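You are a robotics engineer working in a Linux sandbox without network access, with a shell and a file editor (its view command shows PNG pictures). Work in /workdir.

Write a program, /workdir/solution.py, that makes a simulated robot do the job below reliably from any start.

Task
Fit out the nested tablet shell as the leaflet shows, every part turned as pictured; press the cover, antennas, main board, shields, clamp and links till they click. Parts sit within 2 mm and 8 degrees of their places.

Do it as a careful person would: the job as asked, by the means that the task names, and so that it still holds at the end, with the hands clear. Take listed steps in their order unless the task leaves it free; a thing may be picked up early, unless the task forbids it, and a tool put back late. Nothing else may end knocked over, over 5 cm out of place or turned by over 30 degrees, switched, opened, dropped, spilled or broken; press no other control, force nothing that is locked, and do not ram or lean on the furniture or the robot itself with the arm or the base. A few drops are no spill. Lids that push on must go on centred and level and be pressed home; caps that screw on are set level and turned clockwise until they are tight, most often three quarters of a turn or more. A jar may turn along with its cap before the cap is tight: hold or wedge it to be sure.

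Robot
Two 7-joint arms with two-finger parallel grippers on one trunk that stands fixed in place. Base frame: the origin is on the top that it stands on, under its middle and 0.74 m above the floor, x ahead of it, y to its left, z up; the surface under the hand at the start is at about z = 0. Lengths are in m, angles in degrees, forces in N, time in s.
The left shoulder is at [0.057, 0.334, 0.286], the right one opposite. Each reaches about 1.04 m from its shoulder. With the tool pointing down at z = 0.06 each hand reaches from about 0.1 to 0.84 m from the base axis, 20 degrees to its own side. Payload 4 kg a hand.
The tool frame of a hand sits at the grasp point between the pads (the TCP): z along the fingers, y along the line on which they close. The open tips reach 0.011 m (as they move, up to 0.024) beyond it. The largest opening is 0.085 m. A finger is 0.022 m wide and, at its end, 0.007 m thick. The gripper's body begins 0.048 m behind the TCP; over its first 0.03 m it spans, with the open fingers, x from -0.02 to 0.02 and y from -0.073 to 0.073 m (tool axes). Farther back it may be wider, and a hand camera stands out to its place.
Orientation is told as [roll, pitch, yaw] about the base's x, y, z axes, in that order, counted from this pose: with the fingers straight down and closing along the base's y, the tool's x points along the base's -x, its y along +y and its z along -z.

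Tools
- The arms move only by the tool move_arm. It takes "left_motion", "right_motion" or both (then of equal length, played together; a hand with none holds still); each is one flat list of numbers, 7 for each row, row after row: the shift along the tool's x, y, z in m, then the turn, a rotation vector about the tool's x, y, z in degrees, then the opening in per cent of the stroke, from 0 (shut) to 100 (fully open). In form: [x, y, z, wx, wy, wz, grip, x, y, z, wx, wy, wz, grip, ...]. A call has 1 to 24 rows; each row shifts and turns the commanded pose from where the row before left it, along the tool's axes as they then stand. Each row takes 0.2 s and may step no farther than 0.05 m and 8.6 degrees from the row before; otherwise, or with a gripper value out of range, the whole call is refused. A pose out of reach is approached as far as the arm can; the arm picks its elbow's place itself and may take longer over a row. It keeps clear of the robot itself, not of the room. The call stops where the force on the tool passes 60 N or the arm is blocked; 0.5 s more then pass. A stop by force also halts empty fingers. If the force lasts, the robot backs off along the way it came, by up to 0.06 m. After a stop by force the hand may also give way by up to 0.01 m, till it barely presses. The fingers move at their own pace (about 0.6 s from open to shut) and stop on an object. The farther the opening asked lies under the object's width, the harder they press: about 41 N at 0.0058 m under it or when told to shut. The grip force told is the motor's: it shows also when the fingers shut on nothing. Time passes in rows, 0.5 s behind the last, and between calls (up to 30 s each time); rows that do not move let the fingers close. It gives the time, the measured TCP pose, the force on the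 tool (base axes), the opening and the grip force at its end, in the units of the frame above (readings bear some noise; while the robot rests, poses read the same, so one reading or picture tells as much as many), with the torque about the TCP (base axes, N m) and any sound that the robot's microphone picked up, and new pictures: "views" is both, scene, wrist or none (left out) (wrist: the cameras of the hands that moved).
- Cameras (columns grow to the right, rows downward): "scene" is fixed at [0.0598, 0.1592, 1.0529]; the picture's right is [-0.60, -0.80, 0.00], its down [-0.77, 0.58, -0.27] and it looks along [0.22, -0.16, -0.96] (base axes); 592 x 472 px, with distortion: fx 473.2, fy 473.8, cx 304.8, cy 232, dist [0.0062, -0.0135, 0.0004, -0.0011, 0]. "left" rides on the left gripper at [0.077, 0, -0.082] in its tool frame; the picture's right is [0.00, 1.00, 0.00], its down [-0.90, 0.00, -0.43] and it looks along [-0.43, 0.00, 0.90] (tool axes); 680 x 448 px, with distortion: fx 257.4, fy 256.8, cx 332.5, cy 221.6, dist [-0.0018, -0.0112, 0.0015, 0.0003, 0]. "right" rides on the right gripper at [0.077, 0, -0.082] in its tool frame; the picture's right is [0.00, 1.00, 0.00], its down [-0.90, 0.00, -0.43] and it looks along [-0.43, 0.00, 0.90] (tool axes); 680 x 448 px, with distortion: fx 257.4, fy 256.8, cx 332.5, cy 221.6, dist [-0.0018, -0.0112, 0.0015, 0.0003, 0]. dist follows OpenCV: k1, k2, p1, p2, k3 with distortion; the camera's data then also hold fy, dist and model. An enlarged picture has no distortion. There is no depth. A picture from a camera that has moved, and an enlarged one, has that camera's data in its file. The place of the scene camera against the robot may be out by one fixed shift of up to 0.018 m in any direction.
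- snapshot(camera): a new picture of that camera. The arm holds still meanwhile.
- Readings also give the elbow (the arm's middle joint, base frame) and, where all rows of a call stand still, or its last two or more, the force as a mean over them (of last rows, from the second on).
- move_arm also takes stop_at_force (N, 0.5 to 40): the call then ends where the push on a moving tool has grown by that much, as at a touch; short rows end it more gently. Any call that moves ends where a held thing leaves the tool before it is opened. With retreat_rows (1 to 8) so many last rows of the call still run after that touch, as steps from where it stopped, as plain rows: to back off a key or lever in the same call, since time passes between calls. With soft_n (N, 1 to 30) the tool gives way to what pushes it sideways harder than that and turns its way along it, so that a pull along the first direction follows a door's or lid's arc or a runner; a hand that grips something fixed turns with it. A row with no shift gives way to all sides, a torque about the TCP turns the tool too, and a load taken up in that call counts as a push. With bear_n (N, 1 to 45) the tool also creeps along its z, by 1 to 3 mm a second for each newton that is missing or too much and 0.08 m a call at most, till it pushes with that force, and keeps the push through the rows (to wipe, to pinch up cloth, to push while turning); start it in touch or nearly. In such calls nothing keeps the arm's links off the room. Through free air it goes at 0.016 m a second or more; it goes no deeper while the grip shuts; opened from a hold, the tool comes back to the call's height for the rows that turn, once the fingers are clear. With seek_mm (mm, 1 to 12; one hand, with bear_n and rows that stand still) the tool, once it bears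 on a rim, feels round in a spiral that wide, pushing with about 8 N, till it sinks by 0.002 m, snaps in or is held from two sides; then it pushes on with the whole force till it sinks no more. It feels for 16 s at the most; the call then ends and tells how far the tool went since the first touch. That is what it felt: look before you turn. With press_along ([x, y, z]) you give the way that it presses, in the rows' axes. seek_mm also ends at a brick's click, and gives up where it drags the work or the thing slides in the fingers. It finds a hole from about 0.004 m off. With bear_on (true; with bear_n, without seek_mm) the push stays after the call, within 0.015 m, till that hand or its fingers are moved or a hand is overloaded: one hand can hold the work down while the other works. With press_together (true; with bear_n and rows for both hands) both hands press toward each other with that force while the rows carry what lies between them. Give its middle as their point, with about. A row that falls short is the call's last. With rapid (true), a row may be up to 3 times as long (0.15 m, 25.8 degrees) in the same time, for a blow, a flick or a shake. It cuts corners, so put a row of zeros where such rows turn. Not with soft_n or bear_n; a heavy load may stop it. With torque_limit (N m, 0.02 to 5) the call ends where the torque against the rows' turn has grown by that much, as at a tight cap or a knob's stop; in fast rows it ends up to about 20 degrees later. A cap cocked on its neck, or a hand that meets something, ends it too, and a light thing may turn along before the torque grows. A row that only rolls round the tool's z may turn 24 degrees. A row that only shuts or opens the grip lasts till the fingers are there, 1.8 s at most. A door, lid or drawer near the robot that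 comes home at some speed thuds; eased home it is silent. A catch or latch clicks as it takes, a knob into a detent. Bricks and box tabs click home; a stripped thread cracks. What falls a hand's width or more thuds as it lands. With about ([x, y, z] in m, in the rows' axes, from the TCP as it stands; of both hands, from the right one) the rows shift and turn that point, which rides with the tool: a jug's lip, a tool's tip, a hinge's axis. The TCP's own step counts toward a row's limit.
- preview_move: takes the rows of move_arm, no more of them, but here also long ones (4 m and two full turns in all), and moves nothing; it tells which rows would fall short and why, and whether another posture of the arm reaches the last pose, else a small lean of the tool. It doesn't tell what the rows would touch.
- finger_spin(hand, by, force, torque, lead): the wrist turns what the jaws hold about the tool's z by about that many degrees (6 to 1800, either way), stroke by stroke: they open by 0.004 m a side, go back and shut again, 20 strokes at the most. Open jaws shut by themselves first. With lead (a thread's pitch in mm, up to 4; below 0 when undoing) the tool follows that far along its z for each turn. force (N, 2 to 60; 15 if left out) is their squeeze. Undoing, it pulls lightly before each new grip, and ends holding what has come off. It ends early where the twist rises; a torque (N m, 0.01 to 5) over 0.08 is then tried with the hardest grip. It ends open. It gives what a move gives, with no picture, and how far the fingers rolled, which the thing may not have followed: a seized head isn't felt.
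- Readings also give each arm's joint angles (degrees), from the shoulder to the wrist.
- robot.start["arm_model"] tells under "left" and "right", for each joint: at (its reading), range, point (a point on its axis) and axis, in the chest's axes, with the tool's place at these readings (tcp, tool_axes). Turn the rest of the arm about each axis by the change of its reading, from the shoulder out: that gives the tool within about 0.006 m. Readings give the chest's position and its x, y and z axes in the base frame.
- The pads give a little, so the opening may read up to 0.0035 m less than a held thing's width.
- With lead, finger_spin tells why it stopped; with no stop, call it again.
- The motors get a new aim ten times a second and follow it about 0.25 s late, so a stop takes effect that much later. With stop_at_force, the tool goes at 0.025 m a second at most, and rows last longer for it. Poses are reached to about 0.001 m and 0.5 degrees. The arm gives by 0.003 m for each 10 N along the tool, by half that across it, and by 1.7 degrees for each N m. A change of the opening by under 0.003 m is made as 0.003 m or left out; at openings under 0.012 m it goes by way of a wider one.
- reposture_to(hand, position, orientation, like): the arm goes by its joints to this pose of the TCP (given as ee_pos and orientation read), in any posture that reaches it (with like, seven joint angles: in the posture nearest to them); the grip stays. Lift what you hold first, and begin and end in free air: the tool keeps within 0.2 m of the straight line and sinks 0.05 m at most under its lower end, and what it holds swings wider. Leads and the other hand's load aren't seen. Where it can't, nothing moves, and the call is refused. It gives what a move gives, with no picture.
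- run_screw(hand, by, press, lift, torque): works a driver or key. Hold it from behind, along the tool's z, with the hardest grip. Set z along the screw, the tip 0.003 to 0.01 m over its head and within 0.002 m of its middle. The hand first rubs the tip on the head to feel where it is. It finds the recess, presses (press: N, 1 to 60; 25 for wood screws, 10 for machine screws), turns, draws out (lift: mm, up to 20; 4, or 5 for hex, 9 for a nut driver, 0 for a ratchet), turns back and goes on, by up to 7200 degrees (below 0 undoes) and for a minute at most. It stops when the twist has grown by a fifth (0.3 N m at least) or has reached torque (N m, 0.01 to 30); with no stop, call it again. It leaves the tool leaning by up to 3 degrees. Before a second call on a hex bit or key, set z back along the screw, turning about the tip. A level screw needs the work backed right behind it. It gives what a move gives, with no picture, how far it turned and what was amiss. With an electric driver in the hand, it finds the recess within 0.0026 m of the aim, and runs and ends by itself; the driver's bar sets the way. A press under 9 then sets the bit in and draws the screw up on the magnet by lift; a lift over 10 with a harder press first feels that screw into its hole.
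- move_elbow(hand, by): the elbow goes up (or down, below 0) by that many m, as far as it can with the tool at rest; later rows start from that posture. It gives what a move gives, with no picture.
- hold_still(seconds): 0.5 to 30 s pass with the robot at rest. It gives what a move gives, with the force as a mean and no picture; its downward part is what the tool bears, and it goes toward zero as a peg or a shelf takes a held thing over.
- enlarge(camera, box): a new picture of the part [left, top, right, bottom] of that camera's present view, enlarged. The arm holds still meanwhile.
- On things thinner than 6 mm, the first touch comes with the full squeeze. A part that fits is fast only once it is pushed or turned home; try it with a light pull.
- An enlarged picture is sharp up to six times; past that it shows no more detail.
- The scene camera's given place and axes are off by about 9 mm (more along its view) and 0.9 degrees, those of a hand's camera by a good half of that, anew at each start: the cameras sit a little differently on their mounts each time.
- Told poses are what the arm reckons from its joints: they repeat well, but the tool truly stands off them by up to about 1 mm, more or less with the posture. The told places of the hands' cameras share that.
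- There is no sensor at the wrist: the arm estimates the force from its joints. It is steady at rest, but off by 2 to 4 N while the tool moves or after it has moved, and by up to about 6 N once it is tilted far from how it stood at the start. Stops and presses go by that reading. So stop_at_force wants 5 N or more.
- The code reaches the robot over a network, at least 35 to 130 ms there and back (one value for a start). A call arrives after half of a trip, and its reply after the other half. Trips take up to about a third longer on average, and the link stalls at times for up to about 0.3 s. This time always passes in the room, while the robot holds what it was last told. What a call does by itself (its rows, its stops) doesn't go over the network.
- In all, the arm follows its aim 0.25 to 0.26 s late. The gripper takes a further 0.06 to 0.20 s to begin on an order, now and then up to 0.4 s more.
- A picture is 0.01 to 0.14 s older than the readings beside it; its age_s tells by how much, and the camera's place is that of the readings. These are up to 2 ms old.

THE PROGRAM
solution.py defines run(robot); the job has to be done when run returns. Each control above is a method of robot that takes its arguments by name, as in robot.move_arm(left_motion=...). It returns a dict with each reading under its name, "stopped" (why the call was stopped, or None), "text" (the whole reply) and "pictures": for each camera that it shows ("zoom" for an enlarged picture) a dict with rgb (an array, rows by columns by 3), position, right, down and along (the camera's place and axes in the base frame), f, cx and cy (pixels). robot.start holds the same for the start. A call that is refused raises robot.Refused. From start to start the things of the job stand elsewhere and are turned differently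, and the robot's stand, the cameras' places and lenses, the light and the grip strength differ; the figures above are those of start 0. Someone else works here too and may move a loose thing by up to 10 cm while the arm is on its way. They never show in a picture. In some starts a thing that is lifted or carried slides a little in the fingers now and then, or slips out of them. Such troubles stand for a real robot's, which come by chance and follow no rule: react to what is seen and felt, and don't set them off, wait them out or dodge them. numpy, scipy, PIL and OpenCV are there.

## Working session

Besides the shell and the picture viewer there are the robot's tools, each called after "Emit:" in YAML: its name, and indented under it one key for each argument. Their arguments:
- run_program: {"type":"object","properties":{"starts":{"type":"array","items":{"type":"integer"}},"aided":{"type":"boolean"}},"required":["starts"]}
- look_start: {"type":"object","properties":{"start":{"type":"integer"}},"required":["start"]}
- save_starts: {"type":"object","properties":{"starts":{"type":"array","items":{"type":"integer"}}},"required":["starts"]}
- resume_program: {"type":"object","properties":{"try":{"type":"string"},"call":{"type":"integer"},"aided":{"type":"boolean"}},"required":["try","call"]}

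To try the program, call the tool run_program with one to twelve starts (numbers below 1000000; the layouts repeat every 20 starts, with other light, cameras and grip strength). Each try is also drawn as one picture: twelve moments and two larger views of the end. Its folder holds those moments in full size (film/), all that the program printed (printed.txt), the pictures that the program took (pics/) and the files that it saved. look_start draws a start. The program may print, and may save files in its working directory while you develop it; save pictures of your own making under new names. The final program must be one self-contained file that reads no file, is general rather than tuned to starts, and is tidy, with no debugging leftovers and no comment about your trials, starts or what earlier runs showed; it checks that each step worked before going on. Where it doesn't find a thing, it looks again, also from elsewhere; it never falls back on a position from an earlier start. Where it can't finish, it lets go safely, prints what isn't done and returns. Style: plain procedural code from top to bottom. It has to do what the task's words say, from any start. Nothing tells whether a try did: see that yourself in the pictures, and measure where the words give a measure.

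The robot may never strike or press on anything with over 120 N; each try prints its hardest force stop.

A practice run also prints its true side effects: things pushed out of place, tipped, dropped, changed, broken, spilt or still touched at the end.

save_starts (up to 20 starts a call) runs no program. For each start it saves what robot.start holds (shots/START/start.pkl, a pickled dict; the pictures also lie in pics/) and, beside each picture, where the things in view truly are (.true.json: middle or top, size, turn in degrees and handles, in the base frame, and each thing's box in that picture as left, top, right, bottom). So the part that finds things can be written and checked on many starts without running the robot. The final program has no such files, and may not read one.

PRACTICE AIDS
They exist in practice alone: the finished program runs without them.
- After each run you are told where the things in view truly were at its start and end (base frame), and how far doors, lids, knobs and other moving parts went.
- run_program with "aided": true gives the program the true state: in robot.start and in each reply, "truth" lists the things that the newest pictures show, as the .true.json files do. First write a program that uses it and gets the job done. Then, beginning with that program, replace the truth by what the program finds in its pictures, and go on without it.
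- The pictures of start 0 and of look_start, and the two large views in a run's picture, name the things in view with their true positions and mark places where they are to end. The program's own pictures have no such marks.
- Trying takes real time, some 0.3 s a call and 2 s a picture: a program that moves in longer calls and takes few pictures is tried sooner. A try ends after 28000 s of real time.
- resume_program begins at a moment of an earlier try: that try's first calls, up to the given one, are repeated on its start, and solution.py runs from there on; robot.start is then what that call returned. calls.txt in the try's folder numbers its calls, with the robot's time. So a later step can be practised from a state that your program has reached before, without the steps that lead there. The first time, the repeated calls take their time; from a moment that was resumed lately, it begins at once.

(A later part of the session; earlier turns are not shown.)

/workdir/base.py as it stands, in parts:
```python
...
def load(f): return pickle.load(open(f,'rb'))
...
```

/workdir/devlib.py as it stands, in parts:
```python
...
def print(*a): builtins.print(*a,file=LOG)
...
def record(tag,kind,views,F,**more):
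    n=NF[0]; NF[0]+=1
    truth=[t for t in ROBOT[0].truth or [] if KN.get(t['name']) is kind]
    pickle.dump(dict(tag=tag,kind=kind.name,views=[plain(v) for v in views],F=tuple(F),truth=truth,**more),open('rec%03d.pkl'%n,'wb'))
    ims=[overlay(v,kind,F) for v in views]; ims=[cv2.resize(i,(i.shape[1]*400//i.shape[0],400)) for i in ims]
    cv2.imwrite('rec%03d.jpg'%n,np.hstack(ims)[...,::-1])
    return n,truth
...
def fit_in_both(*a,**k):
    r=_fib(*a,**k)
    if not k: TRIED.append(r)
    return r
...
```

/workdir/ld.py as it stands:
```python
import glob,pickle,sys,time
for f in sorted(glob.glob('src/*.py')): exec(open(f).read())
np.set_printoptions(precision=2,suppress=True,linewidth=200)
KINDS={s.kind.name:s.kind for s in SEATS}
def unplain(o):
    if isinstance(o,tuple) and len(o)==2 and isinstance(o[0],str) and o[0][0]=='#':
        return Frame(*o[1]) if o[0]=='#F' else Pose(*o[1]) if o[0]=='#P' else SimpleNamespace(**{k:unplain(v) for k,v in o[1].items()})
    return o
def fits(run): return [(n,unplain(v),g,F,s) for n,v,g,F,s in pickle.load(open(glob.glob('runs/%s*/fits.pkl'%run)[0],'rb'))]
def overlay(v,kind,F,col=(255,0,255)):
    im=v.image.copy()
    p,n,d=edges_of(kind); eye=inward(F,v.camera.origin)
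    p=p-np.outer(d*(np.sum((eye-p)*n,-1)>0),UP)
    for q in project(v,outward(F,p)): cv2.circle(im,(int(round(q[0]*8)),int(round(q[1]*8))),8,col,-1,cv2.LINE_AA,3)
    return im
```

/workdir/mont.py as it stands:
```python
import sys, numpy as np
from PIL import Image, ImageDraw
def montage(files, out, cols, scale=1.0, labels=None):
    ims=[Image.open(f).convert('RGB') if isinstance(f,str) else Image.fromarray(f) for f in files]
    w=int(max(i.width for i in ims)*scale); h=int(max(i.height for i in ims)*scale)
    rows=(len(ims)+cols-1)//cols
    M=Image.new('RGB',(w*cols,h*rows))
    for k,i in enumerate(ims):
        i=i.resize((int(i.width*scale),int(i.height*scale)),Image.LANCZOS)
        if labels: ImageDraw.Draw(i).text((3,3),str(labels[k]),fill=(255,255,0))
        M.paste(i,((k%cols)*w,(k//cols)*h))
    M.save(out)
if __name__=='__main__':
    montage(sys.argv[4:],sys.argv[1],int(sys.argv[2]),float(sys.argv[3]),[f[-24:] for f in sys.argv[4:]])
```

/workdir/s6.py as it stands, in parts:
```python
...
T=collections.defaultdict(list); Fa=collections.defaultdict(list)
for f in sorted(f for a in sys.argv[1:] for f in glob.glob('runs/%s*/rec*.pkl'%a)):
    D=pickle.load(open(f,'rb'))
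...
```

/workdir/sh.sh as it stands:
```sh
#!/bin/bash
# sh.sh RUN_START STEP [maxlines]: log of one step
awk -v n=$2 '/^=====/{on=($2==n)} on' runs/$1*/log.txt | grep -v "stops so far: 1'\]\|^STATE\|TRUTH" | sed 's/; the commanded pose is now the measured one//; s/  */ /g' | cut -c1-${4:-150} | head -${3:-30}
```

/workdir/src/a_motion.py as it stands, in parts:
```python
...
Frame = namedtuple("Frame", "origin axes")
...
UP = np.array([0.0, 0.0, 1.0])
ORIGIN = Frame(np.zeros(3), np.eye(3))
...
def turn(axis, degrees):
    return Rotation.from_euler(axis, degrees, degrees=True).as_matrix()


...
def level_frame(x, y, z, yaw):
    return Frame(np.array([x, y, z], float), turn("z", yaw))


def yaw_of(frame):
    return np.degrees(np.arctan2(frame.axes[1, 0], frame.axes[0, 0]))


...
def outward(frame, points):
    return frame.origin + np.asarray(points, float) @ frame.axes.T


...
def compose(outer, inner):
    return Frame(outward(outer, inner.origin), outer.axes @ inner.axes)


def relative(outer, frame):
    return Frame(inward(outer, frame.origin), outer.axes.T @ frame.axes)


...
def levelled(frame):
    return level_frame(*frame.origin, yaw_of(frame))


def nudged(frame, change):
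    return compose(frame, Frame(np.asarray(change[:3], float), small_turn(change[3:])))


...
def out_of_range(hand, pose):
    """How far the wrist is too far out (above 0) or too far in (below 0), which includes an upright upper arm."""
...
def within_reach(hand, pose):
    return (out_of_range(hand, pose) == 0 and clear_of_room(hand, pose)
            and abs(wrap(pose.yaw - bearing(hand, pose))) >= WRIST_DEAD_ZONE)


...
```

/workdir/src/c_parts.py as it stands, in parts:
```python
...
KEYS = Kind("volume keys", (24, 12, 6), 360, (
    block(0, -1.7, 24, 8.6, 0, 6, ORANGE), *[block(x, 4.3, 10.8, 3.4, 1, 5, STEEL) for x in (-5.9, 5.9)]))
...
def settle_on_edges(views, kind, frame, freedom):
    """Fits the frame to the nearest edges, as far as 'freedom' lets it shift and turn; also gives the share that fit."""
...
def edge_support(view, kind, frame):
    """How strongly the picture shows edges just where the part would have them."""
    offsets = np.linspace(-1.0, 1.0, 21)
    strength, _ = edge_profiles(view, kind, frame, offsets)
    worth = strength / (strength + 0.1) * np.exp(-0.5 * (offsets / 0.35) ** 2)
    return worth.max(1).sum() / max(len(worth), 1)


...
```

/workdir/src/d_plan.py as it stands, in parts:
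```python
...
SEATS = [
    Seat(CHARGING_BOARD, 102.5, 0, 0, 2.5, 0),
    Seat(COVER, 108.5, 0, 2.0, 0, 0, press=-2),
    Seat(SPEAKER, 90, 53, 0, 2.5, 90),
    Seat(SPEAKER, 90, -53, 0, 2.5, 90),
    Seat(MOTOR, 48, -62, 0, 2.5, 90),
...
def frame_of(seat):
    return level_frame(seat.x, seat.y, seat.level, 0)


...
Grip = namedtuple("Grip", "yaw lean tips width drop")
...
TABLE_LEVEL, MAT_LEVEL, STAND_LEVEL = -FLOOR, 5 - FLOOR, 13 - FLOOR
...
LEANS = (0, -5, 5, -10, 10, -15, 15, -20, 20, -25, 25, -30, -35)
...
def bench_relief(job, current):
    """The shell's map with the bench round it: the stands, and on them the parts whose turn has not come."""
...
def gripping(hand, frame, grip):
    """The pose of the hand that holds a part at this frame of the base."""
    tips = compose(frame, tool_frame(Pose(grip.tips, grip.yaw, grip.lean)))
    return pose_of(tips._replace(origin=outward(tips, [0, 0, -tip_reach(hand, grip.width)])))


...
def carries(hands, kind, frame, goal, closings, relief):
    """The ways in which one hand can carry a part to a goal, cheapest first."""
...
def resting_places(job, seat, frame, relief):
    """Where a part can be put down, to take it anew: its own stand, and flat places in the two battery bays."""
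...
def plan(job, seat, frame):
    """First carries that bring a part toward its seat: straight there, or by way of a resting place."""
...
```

View /workdir/v/s2.jpg

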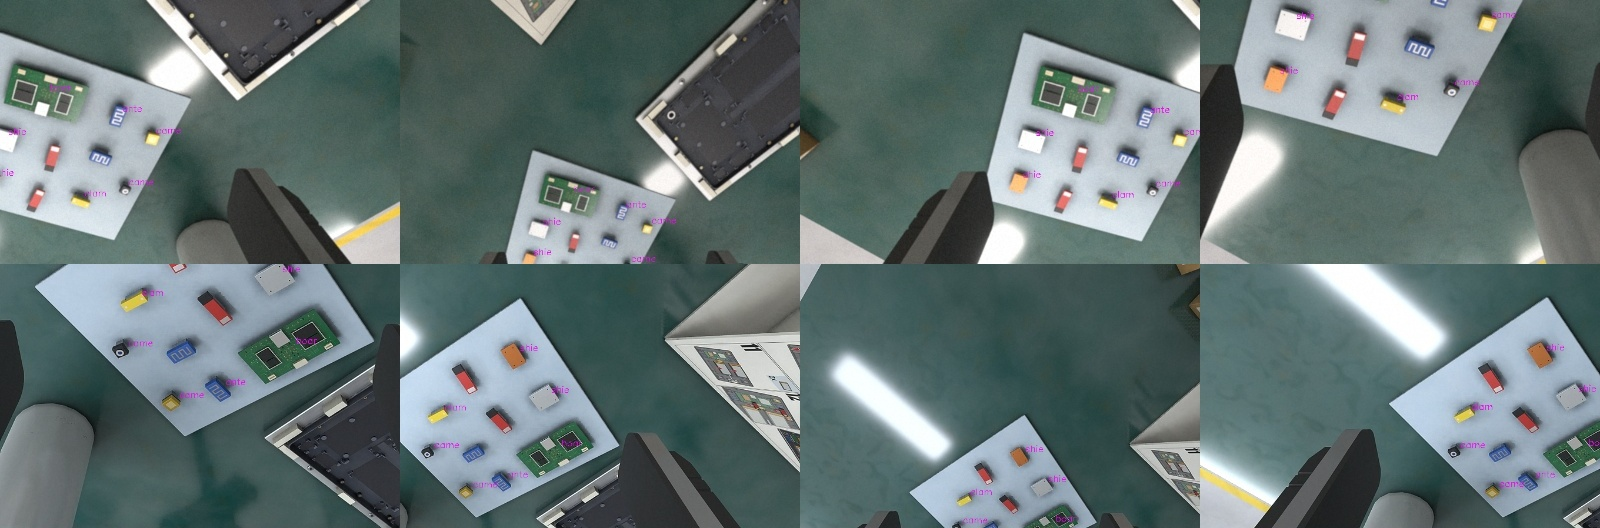

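```bash
cd /workdir && ./sh.sh 031_start46 3 6 200; grep -n "^23[0-6] " runs/031_start46/joints.txt; ./sh.sh 031_start46 8 14 200; tail -3 runs/031_start46/joints.txt;  ./sh.sh 031_start47 5 16 170
```

```text
===== 3 speaker
 ## 234 preview_move t=0 ["(row 3: the arm would meet the robot's body; short by 0.017 m and 1.0 "]
 CANNOT left J [41.9, 43.0, -14.5, 93.3, 13.9, 45.6, -62.6] -> ([ 152. -298. 80.] yaw 210 lean 0 d 649 az -82) .. ([ 152. -298. 80.] yaw 210 lean 0 d 649 az -82)
 ## 236 move_arm t=286 ['stops so far: 1', "stopped in row 10 (left hand): the arm was blocked (arm near the robot's body)"]
the left hand did not get through (stopped in row 10 (left hand): the arm was blocked (arm near the robot's body)); trying again
 ## 238 preview_move t=0 ['(row 3: the arm would meet the other arm; short by 0.024 m and 52.0 de']
109:230 left 0.3742 -0.0598 0.0473 -0.1 0.0 -179.4 42.3 44.8 -14.0 93.9 14.5 43.2 -63.6 0.2822 0.1351 0.585
110:231 left 0.3745 -0.0599 0.0429 0.0 0.0 -179.9 42.3 45.2 -14.0 94.1 14.7 42.5 -63.3 0.284 0.1338 0.5828
111:232 left 0.3744 -0.0596 0.0659 0.0 0.0 -179.9 41.9 43.0 -14.5 93.3 13.9 45.6 -62.6 0.2759 0.1431 0.5948
112:236 left 0.1978 -0.3057 0.0789 -0.4 0.2 -110.9 68.5 61.3 -24.7 51.9 22.5 71.1 -157.9 0.2001 -0.0099 0.4899
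===== 8 rear camera
 elbow reposture_to left [3.8, 16.3, 38.9, 57.9, -10.7, 109.0, 30.4] -> [-20.4, 14.8, 0.7, 57.2, 0.0, 107.9, 21.1] t=598 
the right hand did not get through (something holds it back); trying again
 ## 543 preview_move t=0 ['(row 1: the arm would meet the other arm; short by 0.009 m and 16.0 de']
 CANNOT right J [75.3, 64.7, -14.5, 43.6, 14.0, 73.4, -95.1] -> ([156. 334. 176.] yaw 360 lean 0 d 705 az 82) .. ([156. 334. 176.] yaw 360 lean 0 d 705 az 82)
 ## 544 preview_move t=0 ['(row 1: the arm would meet the other arm; short by 0.004 m and 8.0 deg']
 CANNOT right J [75.3, 64.7, -14.5, 43.6, 14.0, 73.4, -95.1] -> ([163. 319. 176.] yaw 405 lean 0 d 692 az 81) .. ([163. 319. 176.] yaw 405 lean 0 d 692 az 81)
the right hand did not get through (something holds it back); trying again
the right hand did not get through (something holds it back); trying again
the right hand did not get through (something holds it back); trying again
the right hand did not get through (something holds it back); trying again
the right hand did not get through (something holds it back); trying again
the right hand did not get through (something holds it back); trying again
the right hand did not get through (something holds it back); trying again
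856 left 0.4403 0.4741 0.4804 -0.2 0.0 179.9 -20.4 14.8 0.7 57.2 0.0 108.0 21.1 0.1589 0.3721 0.6929
857 left 0.4394 0.4735 0.4803 -0.2 0.0 179.9 -20.3 14.6 0.7 57.4 0.0 107.9 21.1 0.158 0.372 0.6929
858 right 0.2155 0.3345 0.1714 -0.1 -0.4 -0.6 91.8 70.4 81.3 32.0 -71.8 102.0 120.1 0.058 0.0689 0.4211
===== 5 headphone jack
 exam#20 l sup 0.98/1 [307.4 -70.4] z 12.5 yaw -106 tilt 0.5 moved 0.5 | true [-0. 0.4 0.5] tilt 0
 carry left grip 270 0 [-0. -5. 2.6] drop 0.2 d 640
 conf#21 sup 0.98 [0.07 0.48]
 nudged 2 [ 0.37 -0.12 0.14] F [0.4 0.2 2. ]
 push [ 0.07 0.78 -0.36] F [-0.1 -1.2 3.6]
 open 9.0 gap 14.0 sq 33.4 F [-0.7 -1.6 3.2] t=442.9
 hold 22 [0. 0.] sup0 0.72 sup 0.72 gap 14.0
 shell 5 [ 0.39 -0.67 0.12] 0.00
 nudged 2 [-0.24 -0.21 -0.2 ] F [-0.1 -0.3 3.2]
 push [ 1.06 -0.01 2.6 ] F [ 0.6 -1.3 6.5]
 nudged 12 [ 1.36 0.19 -0.4 ] F [10.8 -0.5 2.7]
 push [ 0.96 -0.11 2.7 ] F [12.1 -1. 5.6]
the left hand did not get through (something holds it back); trying again
 ## 395 move_arm t=472 ["stopped in row 3 (left hand): the force on the tool changed by as much as was asked; the commanded pose now lies on the row's line, as far along 
 open 20.0 gap 20.0 sq 0.1 F [-0.5 0.3 1.7] t=472.5
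```

```bash
cd /workdir && awk '$1>=538 && $1<=548' runs/031_start46/joints.txt; awk '$1>=372 && $1<=396' runs/031_start47/joints.txt | cut -d' ' -f1-15 | awk 'NR%2==1'; ./sh.sh 031_start47 5 30 170 | tail -9; ./sh.sh 031_start48 3 40 | grep -v "nudged\|push\|shell"; ./sh.sh 031_start48 12 60 | grep -v "nudged\|shell\|conf"
```

```text
540 right 0.2248 0.1899 0.1406 0.3 0.3 172.3 62.3 42.2 -18.3 78.6 14.2 61.8 -90.7 0.195 -0.0841 0.599
541 right 0.178 0.3343 0.0663 0.7 0.3 170.8 75.5 65.0 -14.5 43.0 14.0 73.9 -95.0 0.161 0.0368 0.4651
542 right 0.1784 0.3338 0.0667 0.5 0.3 170.8 75.3 64.7 -14.5 43.6 14.0 73.4 -95.1 0.1618 0.0358 0.4671
546 right 0.2132 0.3344 0.1627 -0.1 -0.3 -14.8 92.7 71.3 82.9 33.6 -73.4 101.7 106.7 0.052 0.0712 0.415
547 right 0.2158 0.3345 0.1715 -0.1 -0.3 -0.4 91.8 70.4 81.2 32.1 -71.8 102.0 120.3 0.058 0.0689 0.4211
548 right 0.2155 0.3345 0.1714 -0.1 -0.4 -0.6 91.8 70.4 81.3 32.0 -71.8 102.0 120.1 0.058 0.0689 0.4211
375 left 0.3774 -0.0182 0.0431 0.0 0.1 -179.8 35.7 43.3 -18.3 100.3 19.9 39.6 -65.0
377 left 0.3779 -0.0183 0.0408 0.0 0.3 179.8 35.8 43.5 -18.1 100.5 20.2 39.0 -64.9
379 left 0.3781 -0.018 0.0426 0.0 0.2 179.8 35.8 43.3 -18.2 100.3 20.0 39.5 -64.7
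381 left 0.3778 -0.0184 0.0441 0.0 0.2 -180.0 35.8 43.2 -18.2 100.3 19.9 39.6 -64.9
383 left 0.378 -0.0184 0.043 0.0 0.2 -179.9 35.9 43.2 -18.1 100.3 19.9 39.5 -65.0
385 left 0.3781 -0.0183 0.0441 -0.1 -0.3 -179.8 35.4 43.4 -18.5 99.8 19.5 40.3 -64.5
387 left 0.378 -0.0184 0.0439 0.1 0.1 -179.9 35.7 43.2 -18.3 100.3 19.8 39.5 -64.7
389 left 0.3782 -0.0181 0.0428 0.1 0.2 -179.9 35.8 43.2 -18.1 100.4 19.9 39.3 -64.9
391 left 0.378 -0.0181 0.0438 0.2 0.4 -179.9 35.9 43.0 -18.0 100.6 19.8 39.1 -64.9
393 left 0.3781 -0.0182 0.0439 -0.1 0.1 180.0 35.9 43.2 -18.1 100.1 19.7 39.8 -64.7
395 left 0.378 -0.0184 0.041 -0.2 0.2 -180.0 36.2 43.5 -17.7 100.3 19.8 39.3 -64.9
 open 20.0 gap 20.0 sq 0.1 F [-0.5 0.3 1.7] t=472.5
 over#2 left at 48 58 z 176
 elbow reposture_to left [-46.8, 18.3, -42.8, 57.0, 13.0, 108.8, 9.6] -> [-20.9, 14.3, 0.0, 57.8, -0.1, 107.9, 20.8] t=503 
 exam#23 l sup 0.97/1 [48.4 62.2] z 13.0 yaw 0 tilt 0.2 moved 1.5 | true [-0.5 0.3 -0. ] tilt 0
 shell 9 [ 0.67 -0.54 -0.11] 0.00
 INSEAT [-0.31 -0.28 -0.4 ] 0.0 tilt 0.1
 nudged 1 [ 0.41 -0.6 0. ] F [ 0.2 -0.9 4.1]
 push [-0.09 0. 1.9 ] F [-0.8 -1.2 8.3]
 HOME
===== 3 speaker
 exam#12 r sup 0.99/1 [ 298.9 -166.3] z 12.0 yaw -146 tilt 0.4 moved 0.8 | true [ 0.5 -0.3 1. ] tilt 0
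 elbow reposture_to right [-1.7, 14.3, 28.3, 58.9, -7.0, 108.3, 27.6] -> [-20.3, 14.0, 0.6, 58.2, -0.1, 107.8, 20.8] t=368 
 carry right grip 270 -20 [-0. -5. 3.51] drop 0.8 d 255
 conf#13 sup 0.92 [0.2 0.91]
 open 15.0 gap 20.1 sq 29.7 F [-0.5 -0.8 2.4] t=378.6
 SLID 14 [-0. -2.5] sup0 0.57 sup 0.69 gap 20.1
 open 26.0 gap 26.0 sq 0.0 F [-0.7 -0.4 1.7] t=395.3
 exam#15 r sup 0.87/1 [ 90.6 -55.4] z 14.0 yaw -0 tilt 5.2 moved 2.5 | true [ 0.2 -0.5 1.1] tilt 6
 OFFSEAT [ 0.03 -2.62 -0.36] -0.5 tilt 0.1
 elbow reposture_to right [2.2, 15.0, 34.8, 59.0, -8.8, 108.6, 29.0] -> [-19.5, 14.0, 2.1, 58.1, -0.6, 108.0, 21.3] t=425 
 ## 303 preview_move t=0 ["(row 6: the arm would meet the robot's body; short by 0.025 m and 0.0 "]
 CANNOT left J [0.7, 15.3, 2.1, 56.5, -0.6, 108.3, 1.4] -> ([ 156. -310. 80.] yaw 179 lean 0 d 658 az -82) .. ([ 156. -310. 80.] yaw 179 lean 0 d 658 
 ## 304 preview_move t=0 ['(row 6: the arm would meet the other arm; short by 0.019 m and 1.0 deg']
 CANNOT left J [0.7, 15.3, 2.1, 56.5, -0.6, 108.3, 1.4] -> ([ 173. -352. 80.] yaw 224 lean 0 d 701 az -81) .. ([ 173. -352. 80.] yaw 224 lean 0 d 701 
 exam#16 l sup 0.84/1 [ 91.2 -55.1] z 15.3 yaw -1 tilt 3.0 moved 0.6 | true [ 0.1 0. -0.3] tilt 6
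 carry left grip 270 5 [0. 6. 2.79] drop 0.0 d 659
 conf#17 sup 0.83 [-0.31 0.04]
 open 15.0 gap 20.1 sq 28.6 F [0.4 1. 2.4] t=443.9
 hold 18 [-0. -0.38] sup0 0.64 sup 0.70 gap 20.1
 open 26.0 gap 26.0 sq 0.1 F [ 0. -1. 0.4] t=454.4
 ## 332 preview_move t=0 ["(row 1: the arm would meet the robot's body; short by 0.018 m and 1.0 "]
 CANNOT left J [75.5, 60.6, -7.0, 53.0, 12.1, 65.9, -83.6] -> ([ 158. -310. 80.] yaw 180 lean 0 d 658 az -82) .. ([ 158. -310. 80.] yaw 180 lean 0 d 6
 ## 333 preview_move t=0 ['(row 1: the arm would meet the other arm; short by 0.011 m and 8.0 deg']
 CANNOT left J [75.5, 60.6, -7.0, 53.0, 12.1, 65.9, -83.6] -> ([ 175. -351. 80.] yaw 225 lean 0 d 701 az -81) .. ([ 175. -351. 80.] yaw 225 lean 0 d 7
 exam#19 l sup 0.97/1 [ 91.1 -52.4] z 14.0 yaw -0 tilt 2.2 moved 1.2 | true [-0.4 -0.2 -1. ] tilt 0
 INSEAT [ 0.49 0.28 -0.65] 0.0 tilt 0.0
===== 12 large shield
 exam#52 l sup 0.99/1 [-310.5 50.3] z 10.6 yaw 105 tilt 0.3 moved 0.7 | true [-0.1 0.6 -0.1] tilt 0
 carry left grip 180 0 [ 6. -0. -0.4] drop 1.1 d 355
 push [-0.3 -0.21 -0.02] F [1.3 0.3 0.4]
 open 21.0 gap 26.0 sq 27.4 F [1.4 0.2 0.4] t=963.1
 hold 54 [-0.25 0. ] sup0 0.71 sup 0.81 gap 26.0
 push [-0.29 -0.05 2.9 ] F [-0.9 1. 6.3]
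 open 32.0 gap 32.5 sq 0.0 F [-0.1 -0.6 0.3] t=986.2
 exam#55 l sup 1.00/1 [-75.4 24. ] z 18.9 yaw -0 tilt 0.2 moved 0.6 | true [-0.2 0.6 -0.4] tilt 0
 INSEAT [ 0.61 -0.14 2.47] -0.1 tilt 0.0
 push [ 0.78 -0.06 7.8 ] F [-1.5 2.3 11.7]
 push [ 0.88 -0.06 11.6 ] F [-2.6 4.8 19.1]
 push [ 1.08 -0.06 14.4 ] F [-3.5 6.9 24.9]
 push [ 1.08 -0.16 17.4 ] F [-4.4 8.6 30.3]
 push [ 1.08 -0.26 19.3 ] F [-5.1 10. 33.8]
 push [ 1.08 -0.26 21.3 ] F [-5.7 11.2 37.6]
 push [ 1.08 -0.26 23.3 ] F [-6.2 12.4 41.3]
 push [ 1.08 -0.36 25.4 ] F [-6.9 13.7 44.8]
 push [ 1.08 -0.46 28.4 ] F [-7.6 15.6 50.4]
 NOT HOME
 exam#56 l sup 1.00/1 [-75.9 23.9] z 18.0 yaw -0 tilt 0.2 moved 0.5 | true [-0.1 0.1 0.5] tilt 0
 carry left grip 180 0 [ 6. -0. -0.4] drop 1.1 d 539
 push [-0.05 -0.01 -0.3 ] F [ 0.3 -2.1 -0.2]
 open 21.0 gap 26.0 sq 26.9 F [ 0.4 -1.9 0.1] t=1027.8
 hold 58 [0. 0.] sup0 0.85 sup 0.85 gap 26.0
 push [ 0.05 -0.28 2.18] F [ 0.8 -0.1 4.4]
 open 32.0 gap 32.5 sq 0.0 F [ 1. -1.2 0.5] t=1039.5
 exam#59 l sup 1.00/1 [-76. 23.6] z 18.1 yaw 0 tilt 0.1 moved 0.4 | true [0.2 0. 0.4] tilt 0
 INSEAT [-0.26 -0.35 1.99] 0.1 tilt 0.0
 push [ 0.78 -0.66 7.9 ] F [ 0.4 2.3 13.9]
 push [ 0.98 -0.66 11.8 ] F [-0.3 4.1 19.5]
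 push [ 1.08 -0.76 14.6 ] F [-1.4 6. 25. ]
 push [ 1.18 -0.76 17.6 ] F [-2.4 8. 30.6]
 push [ 1.18 -0.86 19.5 ] F [-2.9 9.2 34.2]
 push [ 1.28 -0.86 21.5 ] F [-3.5 10.6 38. ]
 push [ 1.28 -0.86 23.5 ] F [-4.1 11.9 41.6]
 push [ 1.28 -0.86 25.4 ] F [-4.7 13. 45.2]
 push [ 1.28 -0.86 28.4 ] F [-5.5 14.9 50.8]
 NOT HOME
 exam#60 l sup 1.00/1 [-76.2 24.1] z 17.4 yaw 0 tilt 0.6 moved 0.5 | true [-0.3 -0.1 1.1] tilt 0
 carry left grip 180 0 [ 6. -0. -0.4] drop 1.1 d 539
 push [ 0.21 0.55 -0.16] F [ 0.1 -1. -1. ]
 open 21.0 gap 26.0 sq 27.4 F [ 0.7 -0.3 -0.8] t=1081.5
 hold 62 [0. 0.] sup0 0.85 sup 0.85 gap 26.0
```

```bash
cd /workdir && ./sh.sh 031_start48 12 100 | tail -12; python3 - <<'E'
import glob,re,numpy as np
# force at the snap per start
for f in sorted(glob.glob('runs/031*/log.txt')):
    L=open(f).read().split('\n'); o=[]; step=None
    for i,l in enumerate(L):
        if l.startswith('====='): step=l.split()[1]; prev=None
        if l.startswith('  INSEAT'): prev=None
        if 'heard: snap' in l: 
            F=[float(x) for x in re.findall(r'-?\d+\.?\d*',L[i+1].split('F')[-1])][:3]
            o.append('%s:%.0f/%.0f'%(step,F[2],np.hypot(F[0],F[1])) if len(F)==3 else step+':?')
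    print(f[14:16],' '.join(o))
rows=[]
for f in sorted(glob.glob('runs/031*/joints.txt')):
    for l in open(f):
        w=l.split(); s=1 if w[1]=='left' else -1; p=np.array(w[2:5],float)*1000
        rows.append((np.hypot(p[0]-57,p[1]+s*334),f[14:16],w[0],w[1][0],round(p[2]),w[7],w[10]))
rows.sort(); seen=set()
for r in rows[:400]:
    k=(r[1],r[3],round(r[0]/12))
    if k not in seen and r[0]<185: seen.add(k); print('%.0f'%r[0],*r[1:],end='; ')
E
grep -h "hold \|SLID" runs/031*/log.txt | sed 's/[][]/ /g' | awk '{d=($3>0?$3:-$3)+($4>0?$4:-$4); n[d]++} END{for(k in n)printf "%s:%d ",k,n[k]; print ""}'
```

```text
 shell 5 [-0.13 0.33 0.18] -0.00
 INSEAT [0.31 0.3 2.21] -0.0 tilt 0.0
 nudged 1 [ 0.28 0.04 -0.5 ] F [ 1.4 -2.4 1. ]
 push [ 0.18 -0.46 7.7 ] F [-0.4 2.1 13.2]
 push [ 0.28 -0.56 11.6 ] F [-1.7 4.7 21.1]
 push [ 0.18 -0.56 14.5 ] F [-1.7 5.6 25.7]
 push [ 0.18 -0.66 17.4 ] F [-2.6 7.4 31.2]
 push [ 0.18 -0.76 19.3 ] F [-3.1 8.6 34.4]
 push [ 0.18 -0.86 21.2 ] F [-4.4 8.9 38.6]
 ## 940 move_arm t=1116 ['heard: snap']
 push [ 0.08 -0.56 22.2 ] F [-4.7 10.9 41. ]
 HOME
21 1:20/7 9:32/11 10:21/6 11:40/4 12:19/4 13:21/2 14:16/4 17:18/3 18:20/5
40 1:24/8 9:25/5 10:21/3 11:42/9 12:31/6 13:38/7 14:11/2 17:24/6 18:26/4
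42 1:25/6 9:30/7 10:35/4 11:35/7 13:36/6 14:16/4 17:25/5 18:17/4
43 1:27/13 9:28/5 10:38/12 11:45/15 12:46/14 13:33/13 14:18/3 17:20/8 18:19/7
44 1:24/4 9:30/4 10:31/8 11:37/4 12:29/5 13:47/16 14:14/2 17:19/3 18:25/5
45 1:24/8 9:32/11 10:28/10 11:31/7 13:53/9 14:13/4 17:21/5 18:24/7
46 1:29/6
47 1:22/6 9:39/7 10:31/3 11:40/7 12:29/6 13:40/7 14:16/3 17:26/6 18:18/2
48 1:19/9 9:30/4 10:20/5 11:36/10 12:41/12 13:26/6 14:12/2 17:23/9 18:13/3
50 1:16/4 9:28/6 10:23/12 11:27/4 12:31/4 17:28/3
120 46 334 l 51 -179.4 -16.3; 121 46 541 r 66 170.8 -14.5; 128 21 1112 r 77 -170.1 -9.3; 133 45 514 r 73 -138.5 -17.8; 134 48 306 l 81 134.2 -18.6; 137 42 349 l 39 97.3 -29.3; 138 42 347 l 46 97.3 -29.4; 138 45 356 l 65 77.5 -17.5; 140 46 322 l 71 90.8 -35.9; 141 44 530 r 45 -97.6 -26.4; 143 40 507 r 70 -118.6 -19.2; 145 45 619 r 77 173.3 -5.5; 146 21 1306 l 75 -111.8 26.0; 150 40 414 l 78 160.9 -30.7; 151 21 1316 l 183 45.0 -17.0; 152 42 334 l 73 96.4 -31.3; 152 45 522 r 64 176.2 -6.6; 154 43 527 r 71 155.0 -17.2; 155 45 1081 l 110 163.9 -5.4; 155 21 972 r 72 -76.4 -20.1; 156 46 546 r 163 -14.8 82.9; 157 46 282 l 39 -150.3 -4.5; 158 47 563 r 72 -166.5 -18.3; 1.75:1 0.12:79 0.13:1 0.25:26 0.38:28 2.5:1 0:47 
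```

```bash
cd /workdir && grep -H "SLID\|hold.*\(0\.[5-9]\|[1-9]\.\)[0-9]* *[-0-9. ]*\] sup0" runs/031*/log.txt | grep -v "\[[- 0.]*\(25\|12\|38\)\?[- 0.]*\]" | cut -c10-120 | head; ./sh.sh 031_start50 13 22 | grep -v "nudged\|shell"; ./sh.sh 031_start44 18 14| grep -v "nudged\|shell"; python3 mont.py v/m.jpg 3 0.9 runs/031_start48/rec014.jpg runs/031_start43/rec018.jpg runs/031_start48/rec018.jpg
```

```text
start43/log.txt:  SLID 18 [-0.   -1.75] sup0 0.48 sup 0.74 gap 12.0
start48/log.txt:  SLID 14 [-0.  -2.5] sup0 0.57 sup 0.69 gap 20.1
===== 13 small shield
 exam#55 l sup 1.00/1 [-374.3 47.7] z 10.7 yaw -173 tilt 0.3 moved 0.5 | true [-0.4 0.3 -0.2] tilt 0
 carry left grip 0 5 [-0.5 0. 0.03] drop 1.7 d 398
 conf#56 sup 1.00 [-0.24 0.09]
 push [ 0.1 0.68 -0.51] F [ 0.5 1.5 -0.1]
 ## 818 move_arm t=893 ['stopped in row 1 (left hand): the held thing left the tool']
 open 13.0 gap 13.6 sq 0.8 F [-1.6 -0.7 -0.8] t=893.1
the fingers did not close on the small shield; trying again
 over#2 left at -372 47 z 186
 elbow reposture_to left [3.1, 15.8, 37.8, 58.4, -10.4, 108.8, 30.5] -> [-19.2, 14.8, 2.9, 57.1, -1.0, 108.2, 21.8] t=921 
 exam#57 l sup 0.66/30 [-376.2 47.1] z 3.4 yaw -172 tilt 3.1 moved 2.8 | true [-4.9 -1.5 9.1] tilt 69
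 carry left grip 180 -5 [-2.5 0. 1.33] drop 0.4 d 399
 conf#58 sup 0.71 [0.73 0.08]
 push [ 0.64 -0.31 0.1 ] F [ 1.5 1.8 -0.1]
 open 13.0 gap 15.3 sq 6.7 F [1. 1.5 0.6] t=953.0
the small shield has slipped in the fingers; trying again
 over#3 left at -76 -22 z 186
 exam#60 l sup 0.79/1 [-16.5 61.5] z 11.4 yaw -179 tilt 6.3 moved 7.0 | true [-18.3 358. 1.1] tilt 86
no hand can take the small shield from there; looking elsewhere
 over#4 left at -18 63 z 186
===== 18 battery link
 exam#72 l sup 0.93/1 [-381.7 52.4] z 11.8 yaw -19 tilt 0.6 moved 0.5
 carry left grip 0 5 [-0.5 0. 0.83] drop 0.0 d 298
 conf#73 sup 0.94 [-0.34 0.19]
 push [-0.32 -0.05 -0.54] F [-0.5 -1.5 0.3]
 open 7.0 gap 0.8 sq 0.1 F [-1.3 -3. 13.9] t=1234.0
the fingers did not close on the battery link; trying again
 ## 1080 move_arm t=1235 ['stopped in row 1 (left hand): the held thing left the tool']
 over#2 left at -380 52 z 194
 exam#74 l sup 0.82/38 [-378.6 59.4] z 8.6 yaw -24 tilt 40.7 moved 3.8
 carry left grip 270 5 [-0. -6.5 -0.52] drop 0.0 d 444
 conf#75 sup 0.96 [-0.61 0.44]
```

View /workdir/v/m.jpg

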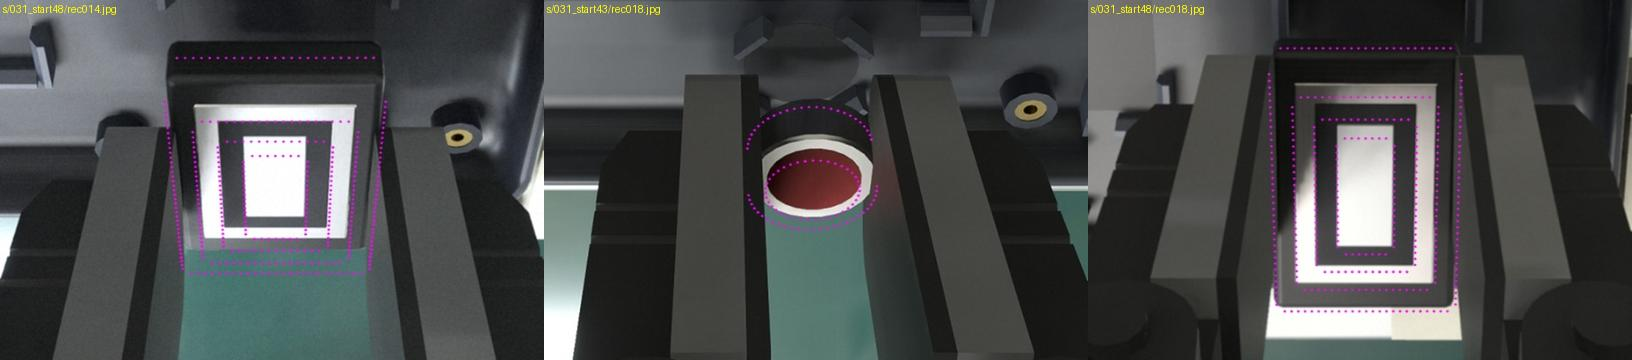

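```bash
cd /workdir && cat > s7.py <<'E'
from ld import *
import re
rows=[]
for d in sorted(glob.glob('runs/031*')):
    ex=None
    for f in sorted(glob.glob(d+'/rec*.pkl')):
        D=pickle.load(open(f,'rb')); kind=KINDS[D['kind']]; F=Frame(*D['F']); views=[unplain(v) for v in D['views']]
        if D['tag']=='exam':
            s,L=fit_in_both(views,kind,[levelled(F)]*2,2.0,4.0,0); ex=(L,s)
        elif D['tag']=='conf': cf=(F,views[0])
        elif D['tag']=='hold':
            dz=ex[0].origin[2]-(13-kind.skirt)
            if abs(dz)>1.8 or np.abs(relative(Frame(*pickle.load(open(f[:-7]+'%03d.pkl'%(int(f[-7:-4])-2),'rb')).get('shell',ORIGIN)),ex[0]).origin[0])<140: continue
            g=Grip(*D['grip']); v=views[0]; along=F.axes@turn('z',g.yaw)[:,0]
            sh=np.arange(-3,3.01,0.1); sup=[edge_support(v,kind,F._replace(origin=F.origin+along*x)) for x in sh]
            ray=outward(F,UP*kind.size[2])-v.camera.origin; t=(ray@along)/-ray[2]
            # confirm: apparent shift against exam at exam's own height
            C,cv=cf; r2=outward(C,UP*kind.size[2])-cv.camera.origin; C2=C.origin+r2/r2[2]*(ex[0].origin[2]-C.origin[2])
            a2=r2*[1,1,0]; t2=np.linalg.norm(a2)/-r2[2]; a2/=np.linalg.norm(a2)
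            rows.append((dz,t,sh[np.argmax(sup)],g.lean,(C.origin-ex[0].origin)@a2,(C2-ex[0].origin)@a2,t2))
R=np.array(rows); np.save('/tmp/R.npy',R)
x=-R[:,0]*R[:,1]; y=R[:,2]
print(len(R),'dz mean %.2f sd %.2f'%(R[:,0].mean(),R[:,0].std()),'hold shift mean %.2f sd %.2f'%(y.mean(),y.std()),'fit',np.polyfit(x,y,1),'corr %.2f'%np.corrcoef(x,y)[0,1],'res %.2f'%np.std(y-np.polyval(np.polyfit(x,y,1),x)))
print('confirm shift nominal z: mean %.2f sd %.2f; measured z: mean %.2f sd %.2f'%(R[:,4].mean(),R[:,4].std(),R[:,5].mean(),R[:,5].std()))
print(R[np.abs(R[:,3])>=15].round(2))
E
python3 s7.py
```

```text
174 dz mean -0.25 sd 0.45 hold shift mean -0.10 sd 0.48 fit [-0.29 -0.04] corr -0.22 res 0.47
confirm shift nominal z: mean -0.07 sd 0.33; measured z: mean 0.10 sd 0.30
[[ -0.67   1.83   0.1  -25.     0.03   1.04   1.5 ]
 [  0.03   0.48  -0.2   15.     0.4    0.56   0.67]
 [  0.78   1.12   0.2  -15.    -0.24  -0.99   0.96]
 [ -0.67   0.33   0.1   15.    -0.04   0.17   0.31]
 [ -0.51   0.26  -0.5   25.    -0.42  -0.3    0.24]
 [  0.15   0.25   0.1   25.     0.44   0.41   0.24]
 [ -0.24   1.46   0.8  -20.     0.24   0.54   1.23]
 [  0.37   1.3   -1.7  -15.     0.16  -0.24   1.1 ]
 [ -0.53   1.43   0.2  -15.     0.19   0.84   1.23]
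 [  0.2    1.35   0.   -15.     0.73   0.51   1.15]
 [ -0.16   1.17   0.1  -15.     0.2    0.36   0.99]
 [ -0.01   0.45   0.1   15.     0.08   0.08   0.41]
 [ -0.5    2.3   -0.1  -30.    -0.84   0.04   1.77]
 [ -0.03   1.75  -0.4  -25.    -0.83  -0.78   1.45]
 [ -0.96   1.47  -2.5  -20.    -0.91   0.28   1.25]
 [ -0.54   1.28  -0.3  -15.    -0.1    0.5    1.1 ]]
```

```bash
cd /workdir && cat >> ld.py <<'E'
def load_job(name):
    d=pickle.load(open('runs/'+name,'rb')); hands=[unplain(h) for h in d['hands']]
    return SimpleNamespace(hands=hands,fitted=[SEATS[n] for n in d['fitted']],failed=[],stands={SEATS[n]:Frame(*f) for n,f in d.get('stands',{}).items()})
E
python3 - <<'E'
from ld import *
job=load_job('031_start21/j06.pkl'); seat=SEATS[6]; P=level_frame(372.3,-43.1,STAND_LEVEL,68)
print(len(plan(job,seat,P))); relief=bench_relief(job,seat)
for pl in resting_places(job,seat,P,relief): print(pl.origin,yaw_of(pl),len(carries(job.hands,KEYS,pl,frame_of(seat),[90],relief)),[(c.hand.name,c.grip.yaw,c.grip.lean,round(c.cost,1)) for c in carries(job.hands,KEYS,P,pl,[0,90],relief)])
for h in job.hands:
  for yaw in (0,90,180,270):
    o=[]
    for lean in sorted(LEANS):
        p=gripping(h,compose(h.shell,P),Grip(yaw,lean,np.zeros(3),20,0)); o.append('%d:%s'%(lean,'ok' if within_reach(h,p) else 'r%.0f'%out_of_range(h,p) if out_of_range(h,p) else 'dz'))
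    print(h.name,yaw,' '.join(o))
E
```

```text
0
[19. 31.  0.] 0.0 12 []
[19. 31.  0.] 45.00000000000001 9 []
[19. 31.  0.] 89.99999999999999 12 []
[19. 31.  0.] 135.0 9 []
[19. 31.  0.] 180.0 12 []
[19. 31.  0.] -135.0 9 []
[19. 31.  0.] -90.00000000000001 12 []
[19. 31.  0.] -45.000000000000014 9 []
[ 19. -31.   0.] 0.0 12 []
[ 19. -31.   0.] 45.00000000000001 12 []
[ 19. -31.   0.] 89.99999999999999 12 []
[ 19. -31.   0.] 135.0 9 []
[ 19. -31.   0.] 180.0 12 []
[ 19. -31.   0.] -135.0 9 []
[ 19. -31.   0.] -90.00000000000001 9 []
[ 19. -31.   0.] -45.000000000000014 9 []
left 0 -35:ok -30:ok -25:ok -20:ok -15:ok -10:ok -5:ok 0:ok 5:ok 10:ok 15:ok 20:ok 25:r18
left 90 -35:r86 -30:r65 -25:r43 -20:r20 -15:ok -10:ok -5:ok 0:ok 5:ok 10:ok 15:ok 20:ok 25:ok
left 180 -35:r54 -30:r36 -25:r18 -20:ok -15:ok -10:ok -5:ok 0:ok 5:ok 10:ok 15:ok 20:ok 25:ok
left 270 -35:ok -30:ok -25:ok -20:ok -15:ok -10:ok -5:ok 0:ok 5:ok 10:ok 15:ok 20:r20 25:r43
right 0 -35:r-137 -30:r-146 -25:r-150 -20:r-146 -15:r-135 -10:r-119 -5:r-99 0:r-76 5:r-52 10:r-28 15:r-4 20:dz 25:dz
right 90 -35:r-89 -30:r-101 -25:r-109 -20:r-113 -15:r-111 -10:r-104 -5:r-92 0:r-76 5:r-58 10:r-38 15:r-17 20:ok 25:ok
right 180 -35:ok -30:ok -25:ok -20:ok -15:r-4 -10:r-28 -5:r-52 0:r-76 5:r-99 10:r-119 15:r-135 20:r-146 25:r-150
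right 270 -35:ok -30:ok -25:ok -20:ok -15:r-17 -10:r-38 -5:r-58 0:r-76 5:r-92 10:r-104 15:r-111 20:r-113 25:r-109
```

```bash
cd /workdir && cat > s8.py <<'E'
from ld import *
import collections
R=collections.defaultdict(list)
for f in sorted(glob.glob('runs/031*/rec*.pkl')):
    D=pickle.load(open(f,'rb'))
    if D['tag']!='hold': continue
    kind=KINDS[D['kind']]; F=Frame(*D['F']); v=unplain(D['views'][0]); g=Grip(*D['grip']); along=turn('z',g.yaw)[:,0]
    sh=np.arange(-5,5.01,0.25); sup=[edge_support(v,kind,nudged(F,[*(along*x),0,0,0])) for x in sh]; x=sh[np.argmax(sup)]
    G=nudged(F,[*(along*x),0,0,0])
    for _ in range(3): G,s=settle_on_edges([v],kind,G,(3,3,3,0,0,0.5))
    e=relative(F,G).origin
    R[kind.name].append((e@along,e[2]))
    if abs(x)>0.8: print(f[10:],kind.name,g.lean,x,'along %.2f dz %.2f sup %.2f'%(e@along,e[2],s))
for k,v in R.items(): v=np.array(v); print('%-15s'%k,len(v),'along %.2f±%.2f dz %.2f±%.2f'%(np.median(v[:,0]),v[:,0].std(),np.median(v[:,1]),v[:,1].std()))
E
python3 s8.py
```

```text
tart21/rec002.pkl charging board 0 1.0 along 1.93 dz -1.18 sup 0.75
tart21/rec068.pkl main board 0 1.0 along 1.16 dz -0.19 sup 0.76
tart40/rec050.pkl large shield 0 -1.0 along -0.86 dz -0.16 sup 1.00
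tart43/rec018.pkl motor -15 -1.75 along 1.94 dz -2.85 sup 0.85
tart43/rec066.pkl battery cell 0 -1.0 along -0.67 dz -0.67 sup 0.89
tart46/rec030.pkl front camera -10 1.0 along 1.29 dz -0.36 sup 0.94
tart47/rec014.pkl speaker 0 -1.0 along 0.91 dz -2.44 sup 1.00
tart47/rec038.pkl antenna 0 -1.0 along 0.62 dz -2.05 sup 0.91
tart48/rec014.pkl speaker -20 -2.5 along 1.44 dz -3.28 sup 0.81
tart48/rec078.pkl battery cell -10 1.5 along 1.29 dz 0.02 sup 0.88
tart50/rec030.pkl front camera -10 -1.0 along 0.48 dz -1.44 sup 0.86
tart50/rec059.pkl small shield -5 -2.75 along -2.59 dz -0.15 sup 0.80
tart50/rec099.pkl battery cell 0 1.5 along 1.22 dz 0.26 sup 0.79
tart50/rec108.pkl battery link 0 -1.0 along -0.08 dz -1.29 sup 0.93
charging board  10 along 1.38±0.57 dz -2.15±0.55
port cover      10 along 2.14±0.81 dz -2.93±1.20
speaker         21 along 0.99±0.43 dz -1.41±0.72
motor           10 along 1.85±0.45 dz -2.36±0.45
headphone jack  11 along 2.43±1.26 dz -4.04±1.56
front camera    10 along 0.29±0.71 dz -0.18±0.71
rear camera     10 along 0.09±0.44 dz 0.26±0.61
antenna         18 along 0.95±0.39 dz -1.31±0.44
main board      9 along 0.04±0.44 dz -0.13±0.33
large shield    9 along 0.19±0.42 dz -0.30±0.52
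small shield    9 along 0.10±0.91 dz -0.15±0.41
ribbon clamp    8 along 0.79±0.77 dz -1.56±1.21
battery cell    20 along 0.27±0.48 dz -0.19±0.37
battery link    20 along 0.31±0.54 dz -0.71±0.60
volume keys     9 along 1.94±0.57 dz -2.90±1.01
```

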